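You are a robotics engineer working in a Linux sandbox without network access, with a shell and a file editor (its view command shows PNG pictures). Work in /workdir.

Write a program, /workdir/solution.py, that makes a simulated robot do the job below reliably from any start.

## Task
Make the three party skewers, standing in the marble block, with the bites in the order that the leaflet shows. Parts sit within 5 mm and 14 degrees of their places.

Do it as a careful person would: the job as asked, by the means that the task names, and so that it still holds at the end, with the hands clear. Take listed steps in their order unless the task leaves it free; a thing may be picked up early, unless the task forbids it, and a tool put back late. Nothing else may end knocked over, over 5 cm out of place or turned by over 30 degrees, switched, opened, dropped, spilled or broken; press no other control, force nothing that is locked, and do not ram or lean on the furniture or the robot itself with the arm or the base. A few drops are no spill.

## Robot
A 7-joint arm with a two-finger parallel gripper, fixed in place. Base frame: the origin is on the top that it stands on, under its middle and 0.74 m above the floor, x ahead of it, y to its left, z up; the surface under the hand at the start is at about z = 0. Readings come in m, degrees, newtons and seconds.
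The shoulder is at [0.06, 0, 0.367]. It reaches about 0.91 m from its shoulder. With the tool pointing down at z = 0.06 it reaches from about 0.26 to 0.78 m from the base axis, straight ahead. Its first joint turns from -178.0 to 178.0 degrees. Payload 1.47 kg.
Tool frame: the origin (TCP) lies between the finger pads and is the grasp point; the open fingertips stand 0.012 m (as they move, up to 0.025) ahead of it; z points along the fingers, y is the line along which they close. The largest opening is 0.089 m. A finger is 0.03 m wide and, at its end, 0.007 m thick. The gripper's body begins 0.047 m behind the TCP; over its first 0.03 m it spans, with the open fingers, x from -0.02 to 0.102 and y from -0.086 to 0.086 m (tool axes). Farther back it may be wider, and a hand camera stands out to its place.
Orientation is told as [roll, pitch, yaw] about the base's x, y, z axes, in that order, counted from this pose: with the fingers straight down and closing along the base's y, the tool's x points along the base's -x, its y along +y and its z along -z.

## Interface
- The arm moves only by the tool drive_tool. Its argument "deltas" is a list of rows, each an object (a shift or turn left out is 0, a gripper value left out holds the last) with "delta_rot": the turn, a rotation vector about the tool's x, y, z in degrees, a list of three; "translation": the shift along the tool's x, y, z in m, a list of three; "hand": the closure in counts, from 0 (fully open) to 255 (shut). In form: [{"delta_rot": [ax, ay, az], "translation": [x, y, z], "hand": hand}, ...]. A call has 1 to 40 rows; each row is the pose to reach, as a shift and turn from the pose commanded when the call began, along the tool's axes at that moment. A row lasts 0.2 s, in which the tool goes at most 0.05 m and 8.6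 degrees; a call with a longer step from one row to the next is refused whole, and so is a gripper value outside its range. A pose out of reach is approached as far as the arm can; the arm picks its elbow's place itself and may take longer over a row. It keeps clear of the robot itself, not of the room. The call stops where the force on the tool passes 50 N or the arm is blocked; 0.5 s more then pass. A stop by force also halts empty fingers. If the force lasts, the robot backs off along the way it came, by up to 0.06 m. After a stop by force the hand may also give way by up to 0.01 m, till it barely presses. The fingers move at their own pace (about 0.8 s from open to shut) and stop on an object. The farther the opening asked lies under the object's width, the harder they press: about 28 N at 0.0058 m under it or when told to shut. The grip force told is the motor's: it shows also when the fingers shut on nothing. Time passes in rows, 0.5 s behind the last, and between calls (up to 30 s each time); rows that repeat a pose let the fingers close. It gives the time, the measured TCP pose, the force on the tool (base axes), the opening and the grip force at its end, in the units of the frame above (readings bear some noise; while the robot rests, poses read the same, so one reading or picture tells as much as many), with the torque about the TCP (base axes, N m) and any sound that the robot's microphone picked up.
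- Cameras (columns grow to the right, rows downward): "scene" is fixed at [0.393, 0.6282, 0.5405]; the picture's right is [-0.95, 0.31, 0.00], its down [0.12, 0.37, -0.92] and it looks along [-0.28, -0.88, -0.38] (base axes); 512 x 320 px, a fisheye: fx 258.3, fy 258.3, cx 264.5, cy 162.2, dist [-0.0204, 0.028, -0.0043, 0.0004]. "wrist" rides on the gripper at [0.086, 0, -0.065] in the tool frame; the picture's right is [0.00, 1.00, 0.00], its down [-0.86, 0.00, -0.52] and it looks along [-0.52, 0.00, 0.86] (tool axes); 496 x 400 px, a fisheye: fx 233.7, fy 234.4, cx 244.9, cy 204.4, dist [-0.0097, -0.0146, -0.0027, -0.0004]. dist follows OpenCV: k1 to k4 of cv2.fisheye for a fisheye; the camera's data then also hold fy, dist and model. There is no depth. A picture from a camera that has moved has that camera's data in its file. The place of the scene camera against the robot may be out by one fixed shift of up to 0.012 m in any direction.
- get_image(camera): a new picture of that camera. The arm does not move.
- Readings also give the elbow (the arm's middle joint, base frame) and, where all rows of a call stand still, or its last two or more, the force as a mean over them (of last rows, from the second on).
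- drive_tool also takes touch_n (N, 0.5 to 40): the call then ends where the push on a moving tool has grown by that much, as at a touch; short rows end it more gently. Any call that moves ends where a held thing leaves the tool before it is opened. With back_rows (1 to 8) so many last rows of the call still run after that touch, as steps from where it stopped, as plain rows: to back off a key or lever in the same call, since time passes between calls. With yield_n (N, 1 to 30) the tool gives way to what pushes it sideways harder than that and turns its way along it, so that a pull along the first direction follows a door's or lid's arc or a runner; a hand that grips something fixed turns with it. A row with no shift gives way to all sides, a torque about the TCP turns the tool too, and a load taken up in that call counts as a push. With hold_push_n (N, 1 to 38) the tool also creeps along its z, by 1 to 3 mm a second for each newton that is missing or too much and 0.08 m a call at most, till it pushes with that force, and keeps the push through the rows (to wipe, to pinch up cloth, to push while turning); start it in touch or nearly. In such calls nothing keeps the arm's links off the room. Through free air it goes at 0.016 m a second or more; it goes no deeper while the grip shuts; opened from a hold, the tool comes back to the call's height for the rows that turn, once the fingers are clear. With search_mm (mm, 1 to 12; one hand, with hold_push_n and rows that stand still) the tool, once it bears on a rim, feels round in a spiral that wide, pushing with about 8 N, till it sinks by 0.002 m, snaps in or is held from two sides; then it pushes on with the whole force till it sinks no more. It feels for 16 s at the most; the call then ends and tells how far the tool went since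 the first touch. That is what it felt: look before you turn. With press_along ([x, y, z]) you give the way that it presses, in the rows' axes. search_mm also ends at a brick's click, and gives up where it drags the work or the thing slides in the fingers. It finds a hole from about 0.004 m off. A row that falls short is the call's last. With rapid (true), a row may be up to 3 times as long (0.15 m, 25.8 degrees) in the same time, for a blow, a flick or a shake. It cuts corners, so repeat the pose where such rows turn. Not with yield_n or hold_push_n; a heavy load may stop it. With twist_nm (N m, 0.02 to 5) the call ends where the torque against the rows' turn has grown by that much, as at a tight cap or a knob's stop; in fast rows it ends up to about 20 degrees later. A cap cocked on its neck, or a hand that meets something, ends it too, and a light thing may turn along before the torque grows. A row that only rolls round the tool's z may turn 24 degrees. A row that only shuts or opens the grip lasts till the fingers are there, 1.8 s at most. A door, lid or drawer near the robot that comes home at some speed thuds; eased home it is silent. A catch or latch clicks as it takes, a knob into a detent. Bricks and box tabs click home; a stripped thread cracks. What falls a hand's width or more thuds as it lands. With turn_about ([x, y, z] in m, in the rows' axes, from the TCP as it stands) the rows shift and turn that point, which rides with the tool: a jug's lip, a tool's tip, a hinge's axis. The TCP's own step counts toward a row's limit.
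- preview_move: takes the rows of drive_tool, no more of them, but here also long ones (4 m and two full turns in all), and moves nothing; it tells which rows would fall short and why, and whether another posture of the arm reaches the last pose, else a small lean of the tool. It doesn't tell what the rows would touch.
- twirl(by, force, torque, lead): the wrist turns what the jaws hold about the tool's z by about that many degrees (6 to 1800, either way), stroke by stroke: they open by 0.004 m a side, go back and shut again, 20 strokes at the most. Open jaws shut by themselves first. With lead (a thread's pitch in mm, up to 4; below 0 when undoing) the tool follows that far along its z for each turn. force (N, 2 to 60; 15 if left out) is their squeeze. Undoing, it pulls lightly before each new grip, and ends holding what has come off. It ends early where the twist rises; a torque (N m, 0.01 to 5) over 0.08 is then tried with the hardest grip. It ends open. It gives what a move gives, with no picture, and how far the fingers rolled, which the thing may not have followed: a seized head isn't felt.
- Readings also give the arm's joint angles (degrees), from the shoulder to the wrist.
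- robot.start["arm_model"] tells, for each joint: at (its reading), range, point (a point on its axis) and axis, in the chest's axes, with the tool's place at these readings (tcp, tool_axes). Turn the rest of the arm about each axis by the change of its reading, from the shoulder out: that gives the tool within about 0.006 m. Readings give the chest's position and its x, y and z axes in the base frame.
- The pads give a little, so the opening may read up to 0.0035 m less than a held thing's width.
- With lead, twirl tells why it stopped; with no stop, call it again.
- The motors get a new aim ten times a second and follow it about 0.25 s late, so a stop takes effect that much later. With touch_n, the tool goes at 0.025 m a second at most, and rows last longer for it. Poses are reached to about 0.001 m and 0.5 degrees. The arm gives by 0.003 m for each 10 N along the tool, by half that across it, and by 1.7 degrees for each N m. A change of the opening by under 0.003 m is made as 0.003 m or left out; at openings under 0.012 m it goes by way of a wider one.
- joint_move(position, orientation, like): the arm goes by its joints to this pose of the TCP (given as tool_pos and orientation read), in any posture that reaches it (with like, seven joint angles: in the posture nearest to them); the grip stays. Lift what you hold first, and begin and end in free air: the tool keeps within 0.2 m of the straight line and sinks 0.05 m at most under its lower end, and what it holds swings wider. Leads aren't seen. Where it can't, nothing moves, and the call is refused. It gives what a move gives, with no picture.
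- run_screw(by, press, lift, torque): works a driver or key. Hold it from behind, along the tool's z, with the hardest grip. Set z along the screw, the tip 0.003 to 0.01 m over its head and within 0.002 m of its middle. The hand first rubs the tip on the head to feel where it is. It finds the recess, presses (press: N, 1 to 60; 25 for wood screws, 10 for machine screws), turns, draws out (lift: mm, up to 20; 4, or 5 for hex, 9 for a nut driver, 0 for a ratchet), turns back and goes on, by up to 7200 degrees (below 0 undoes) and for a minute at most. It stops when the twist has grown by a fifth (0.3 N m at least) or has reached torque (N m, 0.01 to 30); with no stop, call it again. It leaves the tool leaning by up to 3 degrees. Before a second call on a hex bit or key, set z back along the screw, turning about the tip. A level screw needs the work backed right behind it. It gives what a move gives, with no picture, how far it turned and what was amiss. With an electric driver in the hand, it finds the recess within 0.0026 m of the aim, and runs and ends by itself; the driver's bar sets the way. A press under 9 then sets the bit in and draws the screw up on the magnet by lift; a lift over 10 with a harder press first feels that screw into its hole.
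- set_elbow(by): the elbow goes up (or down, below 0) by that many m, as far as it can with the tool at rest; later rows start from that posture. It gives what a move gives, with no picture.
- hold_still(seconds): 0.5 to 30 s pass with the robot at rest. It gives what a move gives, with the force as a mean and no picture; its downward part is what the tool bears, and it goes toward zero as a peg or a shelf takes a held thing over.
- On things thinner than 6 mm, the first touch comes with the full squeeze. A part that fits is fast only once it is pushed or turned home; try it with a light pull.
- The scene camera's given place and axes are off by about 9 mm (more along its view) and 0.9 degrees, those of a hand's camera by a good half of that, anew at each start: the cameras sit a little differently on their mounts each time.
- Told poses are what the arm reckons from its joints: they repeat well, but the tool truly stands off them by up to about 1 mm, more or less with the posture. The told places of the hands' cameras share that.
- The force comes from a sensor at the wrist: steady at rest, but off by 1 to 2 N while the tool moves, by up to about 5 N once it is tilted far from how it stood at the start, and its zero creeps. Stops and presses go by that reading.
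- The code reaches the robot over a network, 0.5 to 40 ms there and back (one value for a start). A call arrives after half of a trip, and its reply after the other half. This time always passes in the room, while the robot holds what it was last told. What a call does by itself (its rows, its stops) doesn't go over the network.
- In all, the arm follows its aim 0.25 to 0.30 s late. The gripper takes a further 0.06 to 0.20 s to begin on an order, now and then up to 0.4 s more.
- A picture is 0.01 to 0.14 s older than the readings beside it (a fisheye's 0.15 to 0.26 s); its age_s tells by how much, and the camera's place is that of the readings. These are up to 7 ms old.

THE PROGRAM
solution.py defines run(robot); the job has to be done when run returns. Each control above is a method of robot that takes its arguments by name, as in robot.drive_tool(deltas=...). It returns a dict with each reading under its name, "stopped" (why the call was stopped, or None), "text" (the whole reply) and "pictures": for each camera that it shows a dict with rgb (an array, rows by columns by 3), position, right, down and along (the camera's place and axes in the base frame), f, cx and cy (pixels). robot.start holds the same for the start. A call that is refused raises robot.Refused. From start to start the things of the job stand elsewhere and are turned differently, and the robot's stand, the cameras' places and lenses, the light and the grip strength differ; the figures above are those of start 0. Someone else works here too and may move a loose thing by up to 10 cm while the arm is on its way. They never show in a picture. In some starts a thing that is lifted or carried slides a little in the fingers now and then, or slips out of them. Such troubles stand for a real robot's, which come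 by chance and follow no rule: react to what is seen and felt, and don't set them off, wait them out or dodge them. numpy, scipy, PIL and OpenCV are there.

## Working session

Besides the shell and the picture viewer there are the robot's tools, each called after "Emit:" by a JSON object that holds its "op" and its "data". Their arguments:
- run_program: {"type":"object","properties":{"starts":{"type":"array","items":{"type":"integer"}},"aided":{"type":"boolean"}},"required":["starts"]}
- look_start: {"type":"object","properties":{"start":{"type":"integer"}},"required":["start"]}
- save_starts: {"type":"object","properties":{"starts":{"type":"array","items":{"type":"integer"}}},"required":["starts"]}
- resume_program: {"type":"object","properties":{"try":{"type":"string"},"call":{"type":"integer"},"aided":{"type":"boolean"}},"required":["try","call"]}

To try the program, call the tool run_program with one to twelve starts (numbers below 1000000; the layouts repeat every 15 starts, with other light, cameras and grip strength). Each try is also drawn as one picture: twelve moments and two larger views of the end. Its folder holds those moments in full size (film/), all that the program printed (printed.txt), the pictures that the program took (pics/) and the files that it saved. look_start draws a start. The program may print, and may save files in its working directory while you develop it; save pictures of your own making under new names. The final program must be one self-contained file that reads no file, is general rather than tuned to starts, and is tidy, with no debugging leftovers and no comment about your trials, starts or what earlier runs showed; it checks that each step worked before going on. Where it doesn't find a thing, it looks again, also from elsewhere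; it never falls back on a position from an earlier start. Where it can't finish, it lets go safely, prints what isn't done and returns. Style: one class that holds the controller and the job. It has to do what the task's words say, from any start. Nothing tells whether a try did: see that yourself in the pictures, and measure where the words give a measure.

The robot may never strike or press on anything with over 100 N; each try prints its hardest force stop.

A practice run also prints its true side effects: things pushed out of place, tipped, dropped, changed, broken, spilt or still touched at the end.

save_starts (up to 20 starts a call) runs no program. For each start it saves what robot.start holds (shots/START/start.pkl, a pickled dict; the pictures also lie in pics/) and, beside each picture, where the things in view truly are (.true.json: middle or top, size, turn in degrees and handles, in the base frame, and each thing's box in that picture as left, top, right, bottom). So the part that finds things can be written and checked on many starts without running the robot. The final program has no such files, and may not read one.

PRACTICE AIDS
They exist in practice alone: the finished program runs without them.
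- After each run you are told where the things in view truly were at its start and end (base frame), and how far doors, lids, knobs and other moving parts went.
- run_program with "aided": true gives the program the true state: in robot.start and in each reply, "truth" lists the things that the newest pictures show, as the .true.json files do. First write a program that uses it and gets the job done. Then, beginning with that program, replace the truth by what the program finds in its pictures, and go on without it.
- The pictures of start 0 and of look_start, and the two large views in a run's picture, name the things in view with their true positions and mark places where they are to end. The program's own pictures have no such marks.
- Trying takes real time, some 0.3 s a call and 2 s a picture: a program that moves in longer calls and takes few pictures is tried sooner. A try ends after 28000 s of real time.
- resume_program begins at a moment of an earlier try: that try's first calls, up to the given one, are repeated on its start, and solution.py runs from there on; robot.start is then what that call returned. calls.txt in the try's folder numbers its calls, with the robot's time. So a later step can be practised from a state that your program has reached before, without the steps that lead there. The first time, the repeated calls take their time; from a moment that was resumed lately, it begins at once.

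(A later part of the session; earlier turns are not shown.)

Emit:
{"op": "run_program", "data": {"starts": [105,106,107,108,109,110,111,112,114,116,118,119], "aided": true}}

```text
start 105: the program ran to its end; ended at 393 s after 378 calls; force stops 0; side effects: none; picture: runs/017_start105/film.png
truly, at the start (base frame, m): marble block middle [0.284, 0.358, 0.016], turned -101.0 degrees; party pick middle [0.389, 0.677, 0.074], turned -88.0 degrees; cucumber chunk middle [0.221, 0.612, 0.012], turned -88.0 degrees; mozzarella pearl middle [0.25, 0.082, 0.015], turned -89.0 degrees; pierced tomato middle [0.251, 0.016, 0.016], turned -89.0 degrees; queen olive middle [0.249, 0.148, 0.015], turned -89.0 degrees; party pick middle [0.391, 0.617, 0.074], turned -88.0 degrees; salami chunk middle [0.223, 0.546, 0.012], turned -88.0 degrees; cheddar cube middle [0.219, 0.677, 0.014], turned -88.0 degrees; cucumber chunk middle [0.308, 0.548, 0.012], turned -88.0 degrees; pierced tomato middle [0.339, 0.149, 0.016], turned -89.0 degrees; party pick middle [0.393, 0.557, 0.074], turned -88.0 degrees; cheddar cube middle [0.306, 0.614, 0.014], turned -88.0 degrees; salami chunk middle [0.304, 0.68, 0.012], turned -88.0 degrees; mozzarella pearl middle [0.341, 0.017, 0.015], turned -89.0 degrees; queen olive middle [0.34, 0.083, 0.015], turned -89.0 degrees
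truly, at the end (base frame, m): marble block middle [0.284, 0.358, 0.016], turned -101.0 degrees; party pick middle [0.271, 0.289, 0.078], turned 3.0 degrees; cucumber chunk middle [0.284, 0.358, 0.092], turned -85.0 degrees; mozzarella pearl middle [0.297, 0.426, 0.075], turned -160.0 degrees; pierced tomato middle [0.284, 0.357, 0.112], turned -101.0 degrees; queen olive middle [0.298, 0.427, 0.12], turned -116.0 degrees; party pick middle [0.284, 0.358, 0.078], turned -11.0 degrees; salami chunk middle [0.284, 0.358, 0.056], turned 5.0 degrees; cheddar cube middle [0.284, 0.358, 0.074], turned -11.0 degrees; cucumber chunk middle [0.297, 0.427, 0.056], turned -70.0 degrees; pierced tomato middle [0.297, 0.427, 0.098], turned -41.0 degrees; party pick middle [0.297, 0.427, 0.078], turned -44.0 degrees; cheddar cube middle [0.27, 0.289, 0.058], turned -11.0 degrees; salami chunk middle [0.271, 0.289, 0.076], turned -55.0 degrees; mozzarella pearl middle [0.271, 0.288, 0.095], turned -55.0 degrees; queen olive middle [0.271, 0.289, 0.117], turned -56.0 degrees

start 106: the program ran to its end; ended at 397 s after 366 calls; force stops 0; side effects: none; picture: runs/017_start106/film.png
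truly, at the start (base frame, m): marble block middle [0.276, -0.136, 0.016], turned -106.0 degrees; party pick middle [0.369, 0.192, 0.074], turned -85.0 degrees; cucumber chunk middle [0.204, 0.119, 0.012], turned -85.0 degrees; mozzarella pearl middle [0.237, -0.424, 0.015], turned -93.0 degrees; pierced tomato middle [0.234, -0.49, 0.016], turned -93.0 degrees; queen olive middle [0.241, -0.358, 0.015], turned -93.0 degrees; party pick middle [0.374, 0.132, 0.074], turned -85.0 degrees; salami chunk middle [0.21, 0.053, 0.012], turned -85.0 degrees; cheddar cube middle [0.199, 0.184, 0.014], turned -85.0 degrees; cucumber chunk middle [0.294, 0.06, 0.012], turned -85.0 degrees; pierced tomato middle [0.331, -0.363, 0.016], turned -93.0 degrees; party pick middle [0.378, 0.072, 0.074], turned -85.0 degrees; cheddar cube middle [0.289, 0.125, 0.014], turned -85.0 degrees; salami chunk middle [0.284, 0.191, 0.012], turned -85.0 degrees; mozzarella pearl middle [0.323, -0.495, 0.015], turned -93.0 degrees; queen olive middle [0.327, -0.429, 0.015], turned -93.0 degrees
truly, at the end (base frame, m): marble block middle [0.276, -0.136, 0.016], turned -106.0 degrees; party pick middle [0.257, -0.203, 0.078], turned 175.0 degrees; cucumber chunk middle [0.276, -0.136, 0.092], turned -122.0 degrees; mozzarella pearl middle [0.295, -0.068, 0.075], turned -62.0 degrees; pierced tomato middle [0.276, -0.136, 0.112], turned -31.0 degrees; queen olive middle [0.295, -0.068, 0.12], turned -63.0 degrees; party pick middle [0.276, -0.136, 0.078], turned -148.0 degrees; salami chunk middle [0.276, -0.136, 0.056], turned -91.0 degrees; cheddar cube middle [0.275, -0.135, 0.074], turned -106.0 degrees; cucumber chunk middle [0.295, -0.068, 0.056], turned -76.0 degrees; pierced tomato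 middle [0.296, -0.068, 0.098], turned -59.0 degrees; party pick middle [0.295, -0.068, 0.078], turned -83.0 degrees; cheddar cube middle [0.256, -0.203, 0.058], turned -106.0 degrees; salami chunk middle [0.256, -0.203, 0.076], turned -137.0 degrees; mozzarella pearl middle [0.257, -0.204, 0.095], turned -123.0 degrees; queen olive middle [0.257, -0.203, 0.117], turned -92.0 degrees

start 107: the program ran to its end; ended at 415 s after 378 calls; force stops 0; side effects: none; picture: runs/017_start107/film.png
truly, at the start (base frame, m): marble block middle [0.415, -0.055, 0.016], turned -35.0 degrees; party pick middle [0.308, 0.259, 0.074], turned -45.0 degrees; cucumber chunk middle [0.231, 0.096, 0.012], turned -45.0 degrees; mozzarella pearl middle [0.598, -0.26, 0.015], turned -41.0 degrees; pierced tomato middle [0.648, -0.304, 0.016], turned -41.0 degrees; queen olive middle [0.549, -0.216, 0.015], turned -41.0 degrees; party pick middle [0.351, 0.216, 0.074], turned -45.0 degrees; salami chunk middle [0.277, 0.049, 0.012], turned -45.0 degrees; cheddar cube middle [0.184, 0.143, 0.014], turned -45.0 degrees; cucumber chunk middle [0.337, 0.11, 0.012], turned -45.0 degrees; pierced tomato middle [0.609, -0.149, 0.016], turned -41.0 degrees; party pick middle [0.393, 0.174, 0.074], turned -45.0 degrees; cheddar cube middle [0.291, 0.156, 0.014], turned -45.0 degrees; salami chunk middle [0.244, 0.203, 0.012], turned -45.0 degrees; mozzarella pearl middle [0.707, -0.236, 0.015], turned -41.0 degrees; queen olive middle [0.658, -0.192, 0.015], turned -41.0 degrees
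truly, at the end (base frame, m): marble block middle [0.415, -0.055, 0.016], turned -35.0 degrees; party pick middle [0.473, -0.096, 0.078], turned -89.0 degrees; cucumber chunk middle [0.415, -0.056, 0.092], turned -35.0 degrees; mozzarella pearl middle [0.358, -0.015, 0.075], turned -127.0 degrees; pierced tomato middle [0.415, -0.055, 0.112], turned -64.0 degrees; queen olive middle [0.358, -0.015, 0.12], turned -19.0 degrees; party pick middle [0.415, -0.055, 0.078], turned -93.0 degrees; salami chunk middle [0.415, -0.056, 0.056], turned -15.0 degrees; cheddar cube middle [0.415, -0.056, 0.074], turned -35.0 degrees; cucumber chunk middle [0.358, -0.015, 0.056], turned -81.0 degrees; pierced tomato middle [0.358, -0.015, 0.098], turned -37.0 degrees; party pick middle [0.358, -0.016, 0.078], turned -93.0 degrees; cheddar cube middle [0.472, -0.096, 0.058], turned 55.0 degrees; salami chunk middle [0.473, -0.096, 0.076], turned -111.0 degrees; mozzarella pearl middle [0.473, -0.095, 0.095], turned -113.0 degrees; queen olive middle [0.473, -0.096, 0.117], turned -60.0 degrees

start 108: the program ran to its end; ended at 411 s after 383 calls; force stops 0; side effects: none; picture: runs/017_start108/film.png
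truly, at the start (base frame, m): marble block middle [0.439, 0.076, 0.016], turned -141.0 degrees; party pick middle [0.74, 0.205, 0.074], turned -145.0 degrees; cucumber chunk middle [0.594, 0.31, 0.012], turned -145.0 degrees; mozzarella pearl middle [0.249, -0.095, 0.015], turned -134.0 degrees; pierced tomato middle [0.202, -0.142, 0.016], turned -134.0 degrees; queen olive middle [0.295, -0.047, 0.015], turned -134.0 degrees; party pick middle [0.69, 0.17, 0.074], turned -145.0 degrees; salami chunk middle [0.539, 0.273, 0.012], turned -145.0 degrees; cheddar cube middle [0.648, 0.348, 0.014], turned -145.0 degrees; cucumber chunk middle [0.588, 0.203, 0.012], turned -145.0 degrees; pierced tomato middle [0.359, -0.11, 0.016], turned -134.0 degrees; party pick middle [0.641, 0.136, 0.074], turned -145.0 degrees; cheddar cube middle [0.642, 0.24, 0.014], turned -145.0 degrees; salami chunk middle [0.696, 0.278, 0.012], turned -145.0 degrees; mozzarella pearl middle [0.267, -0.205, 0.015], turned -134.0 degrees; queen olive middle [0.313, -0.158, 0.015], turned -134.0 degrees
truly, at the end (base frame, m): marble block middle [0.439, 0.076, 0.016], turned -141.0 degrees; party pick middle [0.385, 0.032, 0.078], turned -157.0 degrees; cucumber chunk middle [0.439, 0.076, 0.092], turned -141.0 degrees; mozzarella pearl middle [0.493, 0.121, 0.075], turned 167.0 degrees; pierced tomato middle [0.439, 0.076, 0.112], turned 146.0 degrees; queen olive middle [0.494, 0.121, 0.12], turned -157.0 degrees; party pick middle [0.439, 0.076, 0.078], turned -84.0 degrees; salami chunk middle [0.439, 0.076, 0.056], turned -57.0 degrees; cheddar cube middle [0.439, 0.077, 0.074], turned -51.0 degrees; cucumber chunk middle [0.494, 0.121, 0.056], turned -109.0 degrees; pierced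 tomato middle [0.494, 0.12, 0.098], turned -66.0 degrees; party pick middle [0.494, 0.121, 0.078], turned 167.0 degrees; cheddar cube middle [0.385, 0.032, 0.058], turned -142.0 degrees; salami chunk middle [0.385, 0.032, 0.076], turned -127.0 degrees; mozzarella pearl middle [0.385, 0.032, 0.095], turned -83.0 degrees; queen olive middle [0.385, 0.032, 0.117], turned -80.0 degrees

start 109: the program ran to its end; ended at 400 s after 363 calls; force stops 0; side effects: none; picture: runs/017_start109/film.png
truly, at the start (base frame, m): marble block middle [0.452, -0.052, 0.016], turned -73.0 degrees; party pick middle [0.296, 0.246, 0.074], turned -40.0 degrees; cucumber chunk middle [0.232, 0.077, 0.012], turned -40.0 degrees; mozzarella pearl middle [0.606, -0.273, 0.015], turned -40.0 degrees; pierced tomato middle [0.656, -0.316, 0.016], turned -40.0 degrees; queen olive middle [0.555, -0.231, 0.015], turned -40.0 degrees; party pick middle [0.342, 0.207, 0.074], turned -40.0 degrees; salami chunk middle [0.283, 0.035, 0.012], turned -40.0 degrees; cheddar cube middle [0.182, 0.12, 0.014], turned -40.0 degrees; cucumber chunk middle [0.337, 0.1, 0.012], turned -40.0 degrees; pierced tomato middle [0.614, -0.162, 0.016], turned -40.0 degrees; party pick middle [0.388, 0.169, 0.074], turned -40.0 degrees; cheddar cube middle [0.287, 0.142, 0.014], turned -40.0 degrees; salami chunk middle [0.236, 0.185, 0.012], turned -40.0 degrees; mozzarella pearl middle [0.714, -0.247, 0.015], turned -40.0 degrees; queen olive middle [0.664, -0.205, 0.015], turned -40.0 degrees
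truly, at the end (base frame, m): marble block middle [0.452, -0.052, 0.016], turned -73.0 degrees; party pick middle [0.473, -0.119, 0.078], turned -90.0 degrees; cucumber chunk middle [0.452, -0.052, 0.072], turned -43.0 degrees; mozzarella pearl middle [0.431, 0.015, 0.075], turned -59.0 degrees; pierced tomato middle [0.452, -0.052, 0.092], turned 16.0 degrees; queen olive middle [0.432, 0.016, 0.12], turned -28.0 degrees; party pick middle [0.452, -0.052, 0.078], turned -126.0 degrees; salami chunk middle [0.452, -0.052, 0.056], turned 32.0 degrees; cheddar cube middle [0.192, 0.069, 0.014], turned -38.0 degrees; cucumber chunk middle [0.431, 0.015, 0.056], turned -13.0 degrees; pierced tomato middle [0.431, 0.015, 0.098], turned -58.0 degrees; party pick middle [0.431, 0.015, 0.078], turned -20.0 degrees; cheddar cube middle [0.472, -0.119, 0.058], turned -73.0 degrees; salami chunk middle [0.472, -0.118, 0.076], turned -178.0 degrees; mozzarella pearl middle [0.473, -0.118, 0.095], turned 2.0 degrees; queen olive middle [0.473, -0.119, 0.117], turned -90.0 degrees

start 110: the program ran to its end; ended at 176 s after 164 calls; force stops 0; side effects: bite cheddar0 is still touched; picture: runs/017_start110/film.png
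truly, at the start (base frame, m): marble block middle [0.471, -0.07, 0.016], turned -44.0 degrees; party pick middle [0.317, 0.216, 0.074], turned -41.0 degrees; cucumber chunk middle [0.249, 0.049, 0.012], turned -41.0 degrees; mozzarella pearl middle [0.636, -0.289, 0.015], turned -42.0 degrees; pierced tomato middle [0.685, -0.333, 0.016], turned -42.0 degrees; queen olive middle [0.587, -0.245, 0.015], turned -42.0 degrees; party pick middle [0.362, 0.177, 0.074], turned -41.0 degrees; salami chunk middle [0.298, 0.006, 0.012], turned -41.0 degrees; cheddar cube middle [0.2, 0.093, 0.014], turned -41.0 degrees; cucumber chunk middle [0.355, 0.069, 0.012], turned -41.0 degrees; pierced tomato middle [0.648, -0.178, 0.016], turned -42.0 degrees; party pick middle [0.407, 0.137, 0.074], turned -41.0 degrees; cheddar cube middle [0.305, 0.113, 0.014], turned -41.0 degrees; salami chunk middle [0.256, 0.157, 0.012], turned -41.0 degrees; mozzarella pearl middle [0.746, -0.266, 0.015], turned -42.0 degrees; queen olive middle [0.697, -0.222, 0.015], turned -42.0 degrees
truly, at the end (base frame, m): marble block middle [0.471, -0.07, 0.016], turned -44.0 degrees; party pick middle [0.521, -0.118, 0.078], turned -62.0 degrees; cucumber chunk middle [0.249, 0.049, 0.012], turned -41.0 degrees; mozzarella pearl middle [0.636, -0.289, 0.015], turned -42.0 degrees; pierced tomato middle [0.685, -0.333, 0.016], turned -42.0 degrees; queen olive middle [0.587, -0.245, 0.015], turned -42.0 degrees; party pick middle [0.471, -0.07, 0.078], turned -134.0 degrees; salami chunk middle [0.471, -0.07, 0.056], turned 61.0 degrees; cheddar cube middle [0.2, 0.093, 0.014], turned -41.0 degrees; cucumber chunk middle [0.421, -0.021, 0.056], turned -74.0 degrees; pierced tomato middle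 [0.648, -0.178, 0.016], turned -42.0 degrees; party pick middle [0.42, -0.021, 0.078], turned -99.0 degrees; cheddar cube middle [0.328, 0.094, 0.18], turned -41.0 degrees; salami chunk middle [0.256, 0.157, 0.012], turned -41.0 degrees; mozzarella pearl middle [0.746, -0.266, 0.015], turned -42.0 degrees; queen olive middle [0.697, -0.222, 0.015], turned -42.0 degrees

start 111: the program ran to its end; ended at 442 s after 414 calls; force stops 0; side effects: none; picture: runs/017_start111/film.png
truly, at the start (base frame, m): marble block middle [0.456, 0.28, 0.016], turned -7.0 degrees; party pick middle [0.142, 0.394, 0.074], turned 2.0 degrees; cucumber chunk middle [0.206, 0.225, 0.012], turned 2.0 degrees; mozzarella pearl middle [0.701, 0.24, 0.015], turned -3.0 degrees; pierced tomato middle [0.767, 0.237, 0.016], turned -3.0 degrees; queen olive middle [0.635, 0.244, 0.015], turned -3.0 degrees; party pick middle [0.201, 0.395, 0.074], turned 2.0 degrees; salami chunk middle [0.272, 0.227, 0.012], turned 2.0 degrees; cheddar cube middle [0.14, 0.224, 0.014], turned 2.0 degrees; cucumber chunk middle [0.27, 0.312, 0.012], turned 2.0 degrees; pierced tomato middle [0.64, 0.334, 0.016], turned -3.0 degrees; party pick middle [0.261, 0.397, 0.074], turned 2.0 degrees; cheddar cube middle [0.204, 0.31, 0.014], turned 2.0 degrees; salami chunk middle [0.138, 0.309, 0.012], turned 2.0 degrees; queen olive middle [0.706, 0.33, 0.015], turned -3.0 degrees
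truly, at the end (base frame, m): marble block middle [0.456, 0.28, 0.016], turned -7.0 degrees; party pick middle [0.526, 0.272, 0.078], turned -7.0 degrees; cucumber chunk middle [0.456, 0.28, 0.092], turned -23.0 degrees; mozzarella pearl middle [0.386, 0.289, 0.075], turned -53.0 degrees; pierced tomato middle [0.456, 0.279, 0.112], turned -67.0 degrees; queen olive middle [0.386, 0.289, 0.12], turned -22.0 degrees; party pick middle [0.456, 0.28, 0.078], turned -64.0 degrees; salami chunk middle [0.457, 0.28, 0.056], turned -37.0 degrees; cheddar cube middle [0.456, 0.279, 0.074], turned -7.0 degrees; cucumber chunk middle [0.386, 0.288, 0.056], turned -66.0 degrees; pierced tomato middle [0.386, 0.289, 0.098], turned -53.0 degrees; party pick middle [0.386, 0.288, 0.078], turned -60.0 degrees; cheddar cube middle [0.526, 0.272, 0.058], turned 83.0 degrees; salami chunk middle [0.526, 0.272, 0.076], turned -84.0 degrees; mozzarella pearl middle [0.526, 0.272, 0.095], turned -112.0 degrees; queen olive middle [0.526, 0.273, 0.117], turned -68.0 degrees

start 112: the program ran to its end; ended at 408 s after 380 calls; force stops 0; side effects: none; picture: runs/017_start112/film.png
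truly, at the start (base frame, m): marble block middle [0.422, -0.053, 0.016], turned -43.0 degrees; party pick middle [0.295, 0.265, 0.074], turned -43.0 degrees; cucumber chunk middle [0.222, 0.1, 0.012], turned -43.0 degrees; mozzarella pearl middle [0.609, -0.247, 0.015], turned -45.0 degrees; pierced tomato middle [0.655, -0.293, 0.016], turned -45.0 degrees; queen olive middle [0.562, -0.2, 0.015], turned -45.0 degrees; party pick middle [0.338, 0.224, 0.074], turned -43.0 degrees; salami chunk middle [0.27, 0.055, 0.012], turned -43.0 degrees; cheddar cube middle [0.174, 0.146, 0.014], turned -43.0 degrees; cucumber chunk middle [0.328, 0.117, 0.012], turned -43.0 degrees; pierced tomato middle [0.626, -0.136, 0.016], turned -45.0 degrees; party pick middle [0.382, 0.183, 0.074], turned -43.0 degrees; cheddar cube middle [0.28, 0.162, 0.014], turned -43.0 degrees; salami chunk middle [0.232, 0.207, 0.012], turned -43.0 degrees; mozzarella pearl middle [0.719, -0.23, 0.015], turned -45.0 degrees; queen olive middle [0.672, -0.183, 0.015], turned -45.0 degrees
truly, at the end (base frame, m): marble block middle [0.422, -0.053, 0.016], turned -43.0 degrees; party pick middle [0.472, -0.102, 0.078], turned -165.0 degrees; cucumber chunk middle [0.422, -0.053, 0.092], turned -28.0 degrees; mozzarella pearl middle [0.371, -0.005, 0.075], turned -135.0 degrees; pierced tomato middle [0.422, -0.054, 0.112], turned -72.0 degrees; queen olive middle [0.371, -0.005, 0.12], turned -28.0 degrees; party pick middle [0.422, -0.054, 0.078], turned -133.0 degrees; salami chunk middle [0.422, -0.053, 0.056], turned -27.0 degrees; cheddar cube middle [0.422, -0.054, 0.074], turned -43.0 degrees; cucumber chunk middle [0.371, -0.004, 0.056], turned -89.0 degrees; pierced tomato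 middle [0.371, -0.006, 0.098], turned -43.0 degrees; party pick middle [0.371, -0.005, 0.078], turned -100.0 degrees; cheddar cube middle [0.473, -0.102, 0.058], turned -43.0 degrees; salami chunk middle [0.473, -0.101, 0.076], turned -119.0 degrees; mozzarella pearl middle [0.473, -0.101, 0.095], turned -118.0 degrees; queen olive middle [0.473, -0.101, 0.117], turned -71.0 degrees

start 114: the program ran to its end; ended at 412 s after 388 calls; force stops 0; side effects: none; picture: runs/017_start114/film.png
truly, at the start (base frame, m): marble block middle [0.438, -0.062, 0.016], turned -61.0 degrees; party pick middle [0.311, 0.236, 0.074], turned -44.0 degrees; cucumber chunk middle [0.235, 0.072, 0.012], turned -44.0 degrees; mozzarella pearl middle [0.611, -0.258, 0.015], turned -47.0 degrees; pierced tomato middle [0.657, -0.306, 0.016], turned -47.0 degrees; queen olive middle [0.566, -0.21, 0.015], turned -47.0 degrees; party pick middle [0.354, 0.194, 0.074], turned -44.0 degrees; salami chunk middle [0.283, 0.026, 0.012], turned -44.0 degrees; cheddar cube middle [0.188, 0.118, 0.014], turned -44.0 degrees; cucumber chunk middle [0.342, 0.087, 0.012], turned -44.0 degrees; pierced tomato middle [0.631, -0.148, 0.016], turned -47.0 degrees; party pick middle [0.397, 0.152, 0.074], turned -44.0 degrees; cheddar cube middle [0.295, 0.133, 0.014], turned -44.0 degrees; salami chunk middle [0.247, 0.179, 0.012], turned -44.0 degrees; mozzarella pearl middle [0.722, -0.244, 0.015], turned -47.0 degrees; queen olive middle [0.676, -0.196, 0.015], turned -47.0 degrees
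truly, at the end (base frame, m): marble block middle [0.438, -0.062, 0.016], turned -61.0 degrees; party pick middle [0.471, -0.124, 0.078], turned -76.0 degrees; cucumber chunk middle [0.437, -0.063, 0.092], turned -32.0 degrees; mozzarella pearl middle [0.404, -0.001, 0.075], turned -76.0 degrees; pierced tomato middle [0.438, -0.062, 0.112], turned -89.0 degrees; queen olive middle [0.405, -0.001, 0.12], turned -45.0 degrees; party pick middle [0.438, -0.063, 0.078], turned -118.0 degrees; salami chunk middle [0.437, -0.063, 0.056], turned 44.0 degrees; cheddar cube middle [0.438, -0.062, 0.074], turned -61.0 degrees; cucumber chunk middle [0.404, 0.0, 0.056], turned 16.0 degrees; pierced tomato middle [0.404, -0.001, 0.098], turned -46.0 degrees; party pick middle [0.404, -0.001, 0.078], turned -114.0 degrees; cheddar cube middle [0.472, -0.124, 0.058], turned -60.0 degrees; salami chunk middle [0.472, -0.123, 0.076], turned -164.0 degrees; mozzarella pearl middle [0.472, -0.124, 0.095], turned -121.0 degrees; queen olive middle [0.472, -0.124, 0.117], turned -90.0 degrees

start 116: the program crashed; ended at 107 s after 99 calls; force stops 0; side effects: none; picture: runs/017_start116/film.png
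truly, at the start (base frame, m): marble block middle [0.472, -0.086, 0.016], turned -57.0 degrees; party pick middle [0.309, 0.223, 0.074], turned -40.0 degrees; cucumber chunk middle [0.246, 0.054, 0.012], turned -40.0 degrees; mozzarella pearl middle [0.644, -0.282, 0.015], turned -45.0 degrees; pierced tomato middle [0.691, -0.329, 0.016], turned -45.0 degrees; queen olive middle [0.598, -0.235, 0.015], turned -45.0 degrees; party pick middle [0.355, 0.185, 0.074], turned -40.0 degrees; salami chunk middle [0.296, 0.012, 0.012], turned -40.0 degrees; cheddar cube middle [0.195, 0.097, 0.014], turned -40.0 degrees; cucumber chunk middle [0.351, 0.077, 0.012], turned -40.0 degrees; pierced tomato middle [0.661, -0.172, 0.016], turned -45.0 degrees; party pick middle [0.401, 0.146, 0.074], turned -40.0 degrees; cheddar cube middle [0.3, 0.119, 0.014], turned -40.0 degrees; salami chunk middle [0.25, 0.162, 0.012], turned -40.0 degrees; mozzarella pearl middle [0.754, -0.265, 0.015], turned -45.0 degrees; queen olive middle [0.708, -0.219, 0.015], turned -45.0 degrees
truly, at the end (base frame, m): marble block middle [0.472, -0.086, 0.016], turned -57.0 degrees; party pick middle [0.472, -0.086, 0.078], turned -42.0 degrees; cucumber chunk middle [0.246, 0.054, 0.012], turned -40.0 degrees; mozzarella pearl middle [0.644, -0.282, 0.015], turned -45.0 degrees; pierced tomato middle [0.691, -0.329, 0.016], turned -45.0 degrees; queen olive middle [0.598, -0.235, 0.015], turned -45.0 degrees; party pick middle [0.433, -0.028, 0.078], turned -114.0 degrees; salami chunk middle [0.296, 0.012, 0.012], turned -40.0 degrees; cheddar cube middle [0.195, 0.097, 0.014], turned -40.0 degrees; cucumber chunk middle [0.351, 0.077, 0.012], turned -40.0 degrees; pierced tomato middle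 [0.661, -0.172, 0.016], turned -45.0 degrees; party pick middle [0.401, 0.147, 0.074], turned -48.0 degrees; cheddar cube middle [0.3, 0.119, 0.014], turned -40.0 degrees; salami chunk middle [0.25, 0.162, 0.012], turned -40.0 degrees; mozzarella pearl middle [0.754, -0.265, 0.015], turned -45.0 degrees; queen olive middle [0.708, -0.219, 0.015], turned -45.0 degrees
Traceback (most recent call last):
  File "solution.py", line 506, in run
    try: m.job()
         ~~~~~^^
  File "solution.py", line 484, in job
    self.place(self.take(kind, slot), slot); break
               ~~~~~~~~~^^^^^^^^^^^^
  File "solution.py", line 411, in take
    thing = min((t for t in self.loose if t.kind == kind), key=lambda t: length(t.centre - self.block.centre))
ValueError: min() iterable argument is empty

start 118: the program ran to its end; ended at 396 s after 382 calls; force stops 0; side effects: none; picture: runs/017_start118/film.png
truly, at the start (base frame, m): marble block middle [0.251, 0.359, 0.016], turned -87.0 degrees; party pick middle [0.374, 0.683, 0.074], turned -88.0 degrees; cucumber chunk middle [0.207, 0.617, 0.012], turned -88.0 degrees; mozzarella pearl middle [0.241, 0.082, 0.015], turned -81.0 degrees; pierced tomato middle [0.251, 0.017, 0.016], turned -81.0 degrees; queen olive middle [0.23, 0.147, 0.015], turned -81.0 degrees; party pick middle [0.377, 0.623, 0.074], turned -88.0 degrees; salami chunk middle [0.21, 0.551, 0.012], turned -88.0 degrees; cheddar cube middle [0.204, 0.683, 0.014], turned -88.0 degrees; cucumber chunk middle [0.295, 0.554, 0.012], turned -88.0 degrees; pierced tomato middle [0.319, 0.162, 0.016], turned -81.0 degrees; party pick middle [0.379, 0.564, 0.074], turned -88.0 degrees; cheddar cube middle [0.292, 0.62, 0.014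], turned -88.0 degrees; salami chunk middle [0.289, 0.686, 0.012], turned -88.0 degrees; mozzarella pearl middle [0.34, 0.031, 0.015], turned -81.0 degrees; queen olive middle [0.329, 0.096, 0.015], turned -81.0 degrees
truly, at the end (base frame, m): marble block middle [0.251, 0.359, 0.016], turned -87.0 degrees; party pick middle [0.254, 0.289, 0.078], turned 3.0 degrees; cucumber chunk middle [0.251, 0.36, 0.092], turned -71.0 degrees; mozzarella pearl middle [0.247, 0.43, 0.075], turned -133.0 degrees; pierced tomato middle [0.251, 0.359, 0.112], turned -87.0 degrees; queen olive middle [0.247, 0.43, 0.12], turned -116.0 degrees; party pick middle [0.251, 0.359, 0.078], turned -33.0 degrees; salami chunk middle [0.25, 0.359, 0.056], turned -71.0 degrees; cheddar cube middle [0.251, 0.36, 0.074], turned 3.0 degrees; cucumber chunk middle [0.247, 0.43, 0.056], turned -56.0 degrees; pierced tomato middle [0.247, 0.429, 0.098], turned -27.0 degrees; party pick middle [0.247, 0.429, 0.078], turned -30.0 degrees; cheddar cube middle [0.255, 0.289, 0.058], turned 3.0 degrees; salami chunk middle [0.255, 0.289, 0.076], turned -40.0 degrees; mozzarella pearl middle [0.254, 0.289, 0.095], turned -28.0 degrees; queen olive middle [0.255, 0.29, 0.117], turned -26.0 degrees

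start 119: the program ran to its end; ended at 399 s after 381 calls; force stops 0; side effects: none; picture: runs/017_start119/film.png
truly, at the start (base frame, m): marble block middle [0.46, -0.087, 0.016], turned -59.0 degrees; party pick middle [0.323, 0.221, 0.074], turned -48.0 degrees; cucumber chunk middle [0.238, 0.062, 0.012], turned -48.0 degrees; mozzarella pearl middle [0.629, -0.293, 0.015], turned -52.0 degrees; pierced tomato middle [0.67, -0.345, 0.016], turned -52.0 degrees; queen olive middle [0.589, -0.241, 0.015], turned -52.0 degrees; party pick middle [0.364, 0.176, 0.074], turned -48.0 degrees; salami chunk middle [0.283, 0.013, 0.012], turned -48.0 degrees; cheddar cube middle [0.194, 0.11, 0.014], turned -48.0 degrees; cucumber chunk middle [0.345, 0.07, 0.012], turned -48.0 degrees; pierced tomato middle [0.66, -0.186, 0.016], turned -52.0 degrees; party pick middle [0.404, 0.132, 0.074], turned -48.0 degrees; cheddar cube middle [0.301, 0.119, 0.014], turned -48.0 degrees; salami chunk middle [0.256, 0.168, 0.012], turned -48.0 degrees; mozzarella pearl middle [0.741, -0.29, 0.015], turned -52.0 degrees; queen olive middle [0.701, -0.238, 0.015], turned -52.0 degrees
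truly, at the end (base frame, m): marble block middle [0.46, -0.087, 0.016], turned -59.0 degrees; party pick middle [0.496, -0.147, 0.078], turned -117.0 degrees; cucumber chunk middle [0.459, -0.087, 0.092], turned -36.0 degrees; mozzarella pearl middle [0.424, -0.028, 0.075], turned -103.0 degrees; pierced tomato middle [0.459, -0.087, 0.112], turned -104.0 degrees; queen olive middle [0.424, -0.026, 0.12], turned -59.0 degrees; party pick middle [0.46, -0.087, 0.078], turned -117.0 degrees; salami chunk middle [0.46, -0.086, 0.056], turned 31.0 degrees; cheddar cube middle [0.46, -0.086, 0.074], turned -58.0 degrees; cucumber chunk middle [0.424, -0.027, 0.056], turned -104.0 degrees; pierced tomato middle [0.424, -0.026, 0.098], turned -59.0 degrees; party pick middle [0.424, -0.027, 0.078], turned -113.0 degrees; cheddar cube middle [0.495, -0.147, 0.058], turned -59.0 degrees; salami chunk middle [0.495, -0.148, 0.076], turned -120.0 degrees; mozzarella pearl middle [0.496, -0.147, 0.095], turned -120.0 degrees; queen olive middle [0.496, -0.147, 0.117], turned -104.0 degrees
```

```bash
cd /workdir && for d in runs/017_start*; do echo "== $d"; grep -E 'MOVED|SLID|SETBACK|!!|LOST|not seen' $d/out.txt | grep -v 'touch' | cut -c1-230; done; grep -h GRIP runs/017_start*/out.txt | awk '{k=$2; f=$NF; s[k]=s[k]" "f} END{for(k in s) print k, s[k]}'
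```

```text
== runs/017_start105
   !! 49.3 stopped in row 9: the force on the tool changed by as much as was asked; the commanded pose now lies on the row's line, as far along as the tool got [] [0.2974, 0.4269, 0.1333] [-0.1, 0.1, 0.6] 0.004 25.7
   !! 69.8 stopped in row 9: the force on the tool changed by as much as was asked; the commanded pose now lies on the row's line, as far along as the tool got [] [0.2843, 0.3581, 0.134] [-0.3, 0.0, 0.5] 0.0036 25.8
   !! 91.3 stopped in row 9: the force on the tool changed by as much as was asked; the commanded pose now lies on the row's line, as far along as the tool got [] [0.2734, 0.2888, 0.1329] [0.1, 0.2, 0.6] 0.004 25.4
   !! 196.1 stopped in row 12: the force on the tool changed by as much as was asked; the commanded pose now lies on the row's line, as far along as the tool got [] [0.3004, 0.427, 0.0951] [-0.2, 0.2, 0.8] 0.0253 5.2
   !! 221.2 stopped in row 12: the force on the tool changed by as much as was asked; the commanded pose now lies on the row's line, as far along as the tool got [] [0.2875, 0.3577, 0.0952] [-0.1, 0.0, 0.8] 0.0228 5.7
   !! 266.8 stopped in row 7: the force on the tool changed by as much as was asked; the commanded pose now lies on the row's line, as far along as the tool got [] [0.3005, 0.4273, 0.1171] [-0.5, 0.2, 1.3] 0.026 6.8
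   !! 339.1 stopped in row 3: the force on the tool changed by as much as was asked; the commanded pose now lies on the row's line, as far along as the tool got [] [0.301, 0.4264, 0.1397] [-0.8, 0.4, 0.9] 0.0192 5.4
== runs/017_start106
   !! 60.0 stopped in row 9: the force on the tool changed by as much as was asked; the commanded pose now lies on the row's line, as far along as the tool got [] [0.297, -0.0705, 0.1333] [0.1, -0.2, 0.3] 0.0036 25.3
   !! 85.0 stopped in row 9: the force on the tool changed by as much as was asked; the commanded pose now lies on the row's line, as far along as the tool got [] [0.2788, -0.1359, 0.1337] [-0.1, -0.3, 0.6] 0.0041 25.6
   !! 106.6 stopped in row 9: the force on the tool changed by as much as was asked; the commanded pose now lies on the row's line, as far along as the tool got [] [0.2593, -0.2037, 0.1339] [0.2, -0.3, 0.1] 0.0041 24.8
   !! 133.1 stopped in row 16: the force on the tool changed by as much as was asked; the commanded pose now lies on the row's line, as far along as the tool got [] [0.3006, -0.0685, 0.0789] [0.1, -1.0, 0.8] 0.0307 4.6
   !! 278.3 stopped in row 7: the force on the tool changed by as much as was asked; the commanded pose now lies on the row's line, as far along as the tool got [] [0.2977, -0.0662, 0.1169] [-0.2, -1.0, 0.4] 0.0252 5.5
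   !! 350.0 stopped in row 3: the force on the tool changed by as much as was asked; the commanded pose now lies on the row's line, as far along as the tool got [] [0.2978, -0.0661, 0.1396] [-0.1, -0.7, 0.7] 0.0192 4.8
   !! 372.9 stopped in row 5: the force on the tool changed by as much as was asked; the commanded pose now lies on the row's line, as far along as the tool got [] [0.2786, -0.134, 0.1313] [-0.4, -0.6, 0.4] 0.0257 4.7
   !! 394.8 stopped in row 4: the force on the tool changed by as much as was asked; the commanded pose now lies on the row's line, as far along as the tool got [] [0.2597, -0.2033, 0.1369] [-0.4, -0.6, 0.3] 0.0199 6.3
== runs/017_start107
   !! 54.9 stopped in row 9: the force on the tool changed by as much as was asked; the commanded pose now lies on the row's line, as far along as the tool got [] [0.3583, -0.0148, 0.1341] [-0.4, 0.4, 0.3] 0.0039 25.1
   !! 76.8 stopped in row 9: the force on the tool changed by as much as was asked; the commanded pose now lies on the row's line, as far along as the tool got [] [0.4154, -0.0547, 0.1337] [-0.3, -0.1, 0.1] 0.0039 25.7
   !! 100.9 stopped in row 9: the force on the tool changed by as much as was asked; the commanded pose now lies on the row's line, as far along as the tool got [] [0.4728, -0.095, 0.1356] [-0.1, -0.2, -0.2] 0.0037 25.2
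   !! 124.3 stopped in row 16: the force on the tool changed by as much as was asked; the commanded pose now lies on the row's line, as far along as the tool got [] [0.3593, -0.0096, 0.0788] [0.0, -0.4, -0.4] 0.0308 4.7
   !! 210.0 stopped in row 12: the force on the tool changed by as much as was asked; the commanded pose now lies on the row's line, as far along as the tool got [] [0.3587, -0.0113, 0.0953] [-0.3, -0.6, 0.5] 0.0248 6.7
   !! 237.1 stopped in row 12: the force on the tool changed by as much as was asked; the commanded pose now lies on the row's line, as far along as the tool got [] [0.4175, -0.0516, 0.0977] [-0.5, -0.4, -0.2] 0.0228 7.9
   !! 288.4 stopped in row 7: the force on the tool changed by as much as was asked; the commanded pose now lies on the row's line, as far along as the tool got [] [0.3587, -0.0117, 0.1171] [-0.3, -0.7, 1.4] 0.0253 5.1
   !! 361.9 stopped in row 3: the force on the tool changed by as much as was asked; the commanded pose now lies on the row's line, as far along as the tool got [] [0.3599, -0.0121, 0.1403] [-0.4, -0.5, 0.2] 0.0191 4.7
   !! 385.6 stopped in row 5: the force on the tool changed by as much as was asked; the commanded pose now lies on the row's line, as far along as the tool got [] [0.4174, -0.053, 0.1313] [-0.5, -0.4, 0.8] 0.0248 6.5
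== runs/017_start108
   !! 51.0 stopped in row 9: the force on the tool changed by as much as was asked; the commanded pose now lies on the row's line, as far along as the tool got [] [0.494, 0.1201, 0.134] [0.4, 0.1, 0.2] 0.0036 24.6
   !! 70.7 stopped in row 9: the force on the tool changed by as much as was asked; the commanded pose now lies on the row's line, as far along as the tool got [] [0.4399, 0.076, 0.1339] [0.3, -0.2, 0.4] 0.0041 24.5
   !! 93.9 stopped in row 9: the force on the tool changed by as much as was asked; the commanded pose now lies on the row's line, as far along as the tool got [] [0.3853, 0.0322, 0.1333] [0.5, -0.2, 0.2] 0.0041 24.1
   !! 119.0 stopped in row 16: the force on the tool changed by as much as was asked; the commanded pose now lies on the row's line, as far along as the tool got [] [0.4974, 0.1172, 0.0795] [0.2, 0.0, -0.3] 0.0308 4.6
   !! 146.5 stopped in row 16: the force on the tool changed by as much as was asked; the commanded pose now lies on the row's line, as far along as the tool got [] [0.4422, 0.0725, 0.0793] [0.4, 0.1, -0.1] 0.0296 9.9
   SLID
   !! 226.6 stopped in row 12: the force on the tool changed by as much as was asked; the commanded pose now lies on the row's line, as far along as the tool got [] [0.4417, 0.0735, 0.0962] [0.5, -0.2, 0.9] 0.0228 7.5
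   MOVED LATE {'name': 'pierced tomato', 'centre': [0.281, -0.185, 0.016], 'size': [0.028, 0.028, 0.023], 'yaw': -136.0, 'tilt': 0, 'foot_top_z': [0.004, 0.027]}
   !! 382.3 stopped in row 5: the force on the tool changed by as much as was asked; the commanded pose now lies on the row's line, as far along as the tool got [] [0.4417, 0.0739, 0.1311] [0.0, 0.1, 1.4] 0.0252 6.3
== runs/017_start109
   !! 61.0 stopped in row 9: the force on the tool changed by as much as was asked; the commanded pose now lies on the row's line, as far along as the tool got [] [0.4323, 0.0158, 0.1335] [0.2, -0.2, 0.4] 0.0037 25.2
   !! 85.9 stopped in row 9: the force on the tool changed by as much as was asked; the commanded pose now lies on the row's line, as far along as the tool got [] [0.4524, -0.0516, 0.1339] [0.3, 0.1, 0.1] 0.0037 25.4
   !! 110.4 stopped in row 9: the force on the tool changed by as much as was asked; the commanded pose now lies on the row's line, as far along as the tool got [] [0.4724, -0.119, 0.1339] [0.2, 0.1, 0.4] 0.0041 25.3
   MOVED {'name': 'cheddar cube', 'centre': [0.187, 0.095, 0.014], 'size': [0.023, 0.023, 0.02], 'yaw': -39.0, 'tilt': 0, 'foot_top_z': [0.004, 0.024]} [0.182 0.12  0.014]
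   MOVED {'name': 'cheddar cube', 'centre': [0.192, 0.069, 0.014], 'size': [0.023, 0.023, 0.02], 'yaw': -38.0, 'tilt': 0, 'foot_top_z': [0.004, 0.024]} [0.187 0.095 0.014]
  SETBACK no plan
   !! 294.8 stopped in row 13: the force on the tool changed by as much as was asked; the commanded pose now lies on the row's line, as far along as the tool got [] [0.457, -0.0516, 0.0949] [0.2, -0.4, 0.3] 0.0316 7.4
== runs/017_start110
   !! 58.6 stopped in row 9: the force on the tool changed by as much as was asked; the commanded pose now lies on the row's line, as far along as the tool got [] [0.4204, -0.0217, 0.1336] [-0.6, 0.5, 0.2] 0.0036 23.2
   !! 80.1 stopped in row 9: the force on the tool changed by as much as was asked; the commanded pose now lies on the row's line, as far along as the tool got [] [0.4705, -0.07, 0.1339] [-0.4, 0.7, 0.1] 0.0036 23.5
   !! 103.5 stopped in row 9: the force on the tool changed by as much as was asked; the commanded pose now lies on the row's line, as far along as the tool got [] [0.5216, -0.1186, 0.1338] [-0.3, 0.6, 0.5] 0.0036 23.1
   !! 129.8 stopped in row 16: the force on the tool changed by as much as was asked; the commanded pose now lies on the row's line, as far along as the tool got [] [0.4234, -0.0169, 0.0798] [0.0, -0.5, 0.2] 0.0317 9.0
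  SETBACK a move was refused: it found no way there; nothing moved
== runs/017_start111
   !! 57.4 stopped in row 9: the force on the tool changed by as much as was asked; the commanded pose now lies on the row's line, as far along as the tool got [] [0.3863, 0.2888, 0.1335] [-0.6, 0.4, 0.7] 0.0034 25.7
   !! 79.9 stopped in row 9: the force on the tool changed by as much as was asked; the commanded pose now lies on the row's line, as far along as the tool got [] [0.4559, 0.2806, 0.134] [-0.7, 0.6, 0.6] 0.0042 24.9
   !! 103.1 stopped in row 9: the force on the tool changed by as much as was asked; the commanded pose now lies on the row's line, as far along as the tool got [] [0.5256, 0.272, 0.1338] [-0.7, 0.6, 0.9] 0.0042 25.5
   !! 118.9 stopped in row 6: the held thing left the tool; the commanded pose is now the measured one [] [0.2393, 0.3279, 0.0875] [-0.6, 0.2, 0.9] 0.0289 0.0
  SETBACK lost
   LOST AT {'name': 'cucumber chunk', 'centre': [0.259, 0.323, 0.012], 'size': [0.033, 0.033, 0.016], 'yaw': -2.0, 'tilt': 0, 'foot_top_z': [0.004, 0.02]} from [0.3846 0.294  0.2063]
   !! 225.6 stopped in row 15: the force on the tool changed by as much as was asked; the commanded pose now lies on the row's line, as far along as the tool got [] [0.5263, 0.2753, 0.0803] [-0.7, 0.2, 1.2] 0.0228 5.0
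   !! 248.9 stopped in row 12: the force on the tool changed by as much as was asked; the commanded pose now lies on the row's line, as far along as the tool got [] [0.3858, 0.2925, 0.0951] [-0.7, 0.3, 0.8] 0.0251 4.8
   !! 324.7 stopped in row 7: the force on the tool changed by as much as was asked; the commanded pose now lies on the row's line, as far along as the tool got [] [0.386, 0.2914, 0.1165] [-0.9, 0.2, 0.5] 0.0255 4.3
   !! 414.2 stopped in row 5: the force on the tool changed by as much as was asked; the commanded pose now lies on the row's line, as far along as the tool got [] [0.4567, 0.2828, 0.1309] [-1.3, 0.0, 0.6] 0.0251 5.5
   !! 435.6 stopped in row 4: the force on the tool changed by as much as was asked; the commanded pose now lies on the row's line, as far along as the tool got [] [0.5265, 0.2753, 0.1366] [-1.3, 0.1, 0.7] 0.0194 5.2
== runs/017_start112
   !! 61.2 stopped in row 9: the force on the tool changed by as much as was asked; the commanded pose now lies on the row's line, as far along as the tool got [] [0.3707, -0.0051, 0.1337] [0.2, 0.0, 0.2] 0.004 25.5
   !! 84.1 stopped in row 9: the force on the tool changed by as much as was asked; the commanded pose now lies on the row's line, as far along as the tool got [] [0.422, -0.0527, 0.1333] [-0.3, 0.3, 0.6] 0.0036 25.5
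   !! 107.5 stopped in row 9: the force on the tool changed by as much as was asked; the commanded pose now lies on the row's line, as far along as the tool got [] [0.4729, -0.101, 0.1339] [-0.1, 0.3, 0.6] 0.004 25.1
   !! 265.4 stopped in row 12: the force on the tool changed by as much as was asked; the commanded pose now lies on the row's line, as far along as the tool got [] [0.4778, -0.0981, 0.0985] [0.3, -0.4, 0.9] 0.0288 5.1
   !! 286.4 stopped in row 7: the force on the tool changed by as much as was asked; the commanded pose now lies on the row's line, as far along as the tool got [] [0.3723, -0.0029, 0.1171] [0.1, -0.2, 1.7] 0.0252 6.8
   !! 312.2 stopped in row 9: the force on the tool changed by as much as was asked; the commanded pose now lies on the row's line, as far along as the tool got [] [0.4262, -0.0487, 0.1153] [0.5, -0.2, 1.2] 0.0309 5.1
   !! 337.7 stopped in row 8: the force on the tool changed by as much as was asked; the commanded pose now lies on the row's line, as far along as the tool got [] [0.4761, -0.0998, 0.115] [0.4, -0.4, 0.9] 0.0248 6.9
   !! 358.0 stopped in row 3: the force on the tool changed by as much as was asked; the commanded pose now lies on the row's line, as far along as the tool got [] [0.3723, -0.0023, 0.1399] [0.1, -0.2, 1.0] 0.0195 8.7
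   !! 381.3 stopped in row 5: the force on the tool changed by as much as was asked; the commanded pose now lies on the row's line, as far along as the tool got [] [0.4239, -0.0508, 0.1311] [0.5, -0.3, 1.5] 0.0252 7.0
   !! 402.1 stopped in row 4: the force on the tool changed by as much as was asked; the commanded pose now lies on the row's line, as far along as the tool got [] [0.476, -0.0985, 0.1371] [0.7, -0.2, 1.2] 0.0191 5.4
== runs/017_start114
   !! 57.3 stopped in row 9: the force on the tool changed by as much as was asked; the commanded pose now lies on the row's line, as far along as the tool got [] [0.4051, -0.0004, 0.1339] [-0.1, -0.2, 0.2] 0.004 25.5
   !! 80.9 stopped in row 9: the force on the tool changed by as much as was asked; the commanded pose now lies on the row's line, as far along as the tool got [] [0.4387, -0.062, 0.1336] [-0.2, 0.3, 0.5] 0.004 25.4
   !! 103.2 stopped in row 9: the force on the tool changed by as much as was asked; the commanded pose now lies on the row's line, as far along as the tool got [] [0.4721, -0.1232, 0.134] [-0.1, -0.1, 0.3] 0.004 26.2
   MOVED LATE {'name': 'cucumber chunk', 'centre': [0.35, 0.116, 0.012], 'size': [0.033, 0.033, 0.016], 'yaw': -44.0, 'tilt': 0, 'foot_top_z': [0.004, 0.02]}
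   !! 164.8 stopped in row 16: the force on the tool changed by as much as was asked; the commanded pose now lies on the row's line, as far along as the tool got [] [0.4419, -0.0596, 0.0791] [0.1, -0.3, 0.2] 0.0287 5.5
   !! 243.1 stopped in row 12: the force on the tool changed by as much as was asked; the commanded pose now lies on the row's line, as far along as the tool got [] [0.4412, -0.0601, 0.0973] [0.0, -0.3, 0.2] 0.0228 6.3
   !! 293.6 stopped in row 7: the force on the tool changed by as much as was asked; the commanded pose now lies on the row's line, as far along as the tool got [] [0.4058, 0.002, 0.1174] [0.1, -0.4, 0.9] 0.0251 5.9
   !! 384.4 stopped in row 5: the force on the tool changed by as much as was asked; the commanded pose now lies on the row's line, as far along as the tool got [] [0.4408, -0.0603, 0.1311] [-0.2, -0.2, 1.4] 0.0251 3.8
== runs/017_start116
   !! 52.9 stopped in row 5: the held thing left the tool; the commanded pose is now the measured one [] [0.4004, 0.1462, 0.1701] [0.3, -0.2, -0.1] 0.0 22.7
  SETBACK lost
   !! 80.3 stopped in row 9: the force on the tool changed by as much as was asked; the commanded pose now lies on the row's line, as far along as the tool got [] [0.4345, -0.027, 0.1335] [0.0, 0.3, 0.6] 0.0039 25.8
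   !! 104.6 stopped in row 9: the force on the tool changed by as much as was asked; the commanded pose now lies on the row's line, as far along as the tool got [] [0.4721, -0.0859, 0.1335] [0.2, 0.1, 0.4] 0.0039 24.6
== runs/017_start118
   !! 55.1 stopped in row 9: the force on the tool changed by as much as was asked; the commanded pose now lies on the row's line, as far along as the tool got [] [0.2475, 0.4288, 0.1336] [-0.1, -0.6, 0.7] 0.004 20.5
   !! 75.1 stopped in row 9: the force on the tool changed by as much as was asked; the commanded pose now lies on the row's line, as far along as the tool got [] [0.2508, 0.3584, 0.1337] [0.1, -0.8, 0.6] 0.0036 20.7
   !! 95.2 stopped in row 3: the force on the tool changed by as much as was asked; the commanded pose now lies on the row's line, as far along as the tool got [] [0.2569, 0.2895, 0.1577] [-0.1, -0.5, 0.0] 0.004 20.7
   !! 98.2 stopped in row 3: the force on the tool changed by as much as was asked; the commanded pose now lies on the row's line, as far along as the tool got [] [0.2588, 0.2896, 0.1573] [-0.1, -0.6, -0.1] 0.004 20.9
   !! 102.5 stopped in row 9: the force on the tool changed by as much as was asked; the commanded pose now lies on the row's line, as far along as the tool got [] [0.2569, 0.2897, 0.133] [-0.1, -1.7, 0.6] 0.0036 20.7
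   !! 175.7 stopped in row 16: the force on the tool changed by as much as was asked; the commanded pose now lies on the row's line, as far along as the tool got [] [0.2589, 0.2886, 0.0794] [-0.6, -0.8, 1.1] 0.0229 4.5
   !! 227.9 stopped in row 12: the force on the tool changed by as much as was asked; the commanded pose now lies on the row's line, as far along as the tool got [] [0.2549, 0.3593, 0.0956] [-0.4, -0.5, 0.1] 0.0229 4.8
   !! 273.2 stopped in row 7: the force on the tool changed by as much as was asked; the commanded pose now lies on the row's line, as far along as the tool got [] [0.2498, 0.4296, 0.1167] [-0.2, -0.7, -0.2] 0.0259 6.9
   !! 364.8 stopped in row 5: the force on the tool changed by as much as was asked; the commanded pose now lies on the row's line, as far along as the tool got [] [0.2541, 0.3594, 0.1315] [0.0, -0.6, 0.2] 0.0265 6.5
   !! 390.1 stopped in row 4: the force on the tool changed by as much as was asked; the commanded pose now lies on the row's line, as far along as the tool got [] [0.2579, 0.2893, 0.1372] [-0.1, -0.6, 0.2] 0.0196 3.3
== runs/017_start119
   !! 57.3 stopped in row 9: the force on the tool changed by as much as was asked; the commanded pose now lies on the row's line, as far along as the tool got [] [0.4246, -0.0269, 0.1355] [-0.2, 0.2, 0.0] 0.0035 25.1
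   !! 80.2 stopped in row 9: the force on the tool changed by as much as was asked; the commanded pose now lies on the row's line, as far along as the tool got [] [0.4609, -0.0872, 0.1334] [-0.3, 0.2, 0.3] 0.004 26.0
   !! 103.7 stopped in row 9: the force on the tool changed by as much as was asked; the commanded pose now lies on the row's line, as far along as the tool got [] [0.4961, -0.1473, 0.133] [-0.2, 0.3, 0.7] 0.004 25.5
   !! 205.0 stopped in row 12: the force on the tool changed by as much as was asked; the commanded pose now lies on the row's line, as far along as the tool got [] [0.4265, -0.0244, 0.0954] [-0.6, -0.7, 0.9] 0.0248 6.5
   !! 280.3 stopped in row 7: the force on the tool changed by as much as was asked; the commanded pose now lies on the row's line, as far along as the tool got [] [0.4261, -0.0247, 0.1174] [-0.6, -0.2, 1.4] 0.0253 5.5
   !! 304.4 stopped in row 9: the force on the tool changed by as much as was asked; the commanded pose now lies on the row's line, as far along as the tool got [] [0.465, -0.0842, 0.1156] [-0.9, -0.4, 1.0] 0.0296 3.5
   !! 349.3 stopped in row 3: the force on the tool changed by as much as was asked; the commanded pose now lies on the row's line, as far along as the tool got [] [0.4266, -0.0239, 0.1399] [-0.9, -0.5, 1.3] 0.0192 3.8
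cucumber  4.9 4.4 4.1 3.6 4.7 8.6 4.6 6.6 7.6 7.5 9.0 4.5 3.3 4.4 4.3 5.7 4.5 3.3 4.2 3.6 4.4 5.0
tomato  6.6 7.4 5.1 4.5 4.3 7.0 5.9 7.2 6.6 7.1 4.8 5.8 6.9 6.5 5.9 4.8 7.2 6.1 6.4 7.7
olive  5.2 5.6 4.9 5.8 5.1 7.1 5.3 5.2 5.9 4.3 4.4 4.8 9.0 5.9 5.8 5.1 4.3 3.2 4.7 6.7
cheddar  5.0 6.0 6.1 6.5 8.4 7.8 7.7 7.4 8.2 7.6 5.7 5.8 8.3 8.0 6.3 6.4 4.7 4.5 8.3 7.2
salami  5.8 5.3 5.6 5.2 5.9 5.1 10.2 5.6 5.5 8.0 7.0 5.4 4.7 5.5 5.7 5.5 5.3 4.8 4.1 10.9 5.9
pick  25.7 25.3 24.7 25.1 25.1 25.4 24.8 25.3 25.4 24.6 24.7 24.6 25.5 25.3 25.6 23.7 23.2 23.7 25.2 25.5 25.3 25.6 25.2 25.6 25.7 25.7 25.5 25.5 25.6 25.5 20.6 20.7 20.6 25.5 26.1 25.3
mozzarella  5.0 5.0 5.5 5.2 6.3 7.0 6.1 5.3 6.8 5.3 5.0 7.3 6.4 6.8 7.3 5.1 4.6 4.4 6.7 6.7
```

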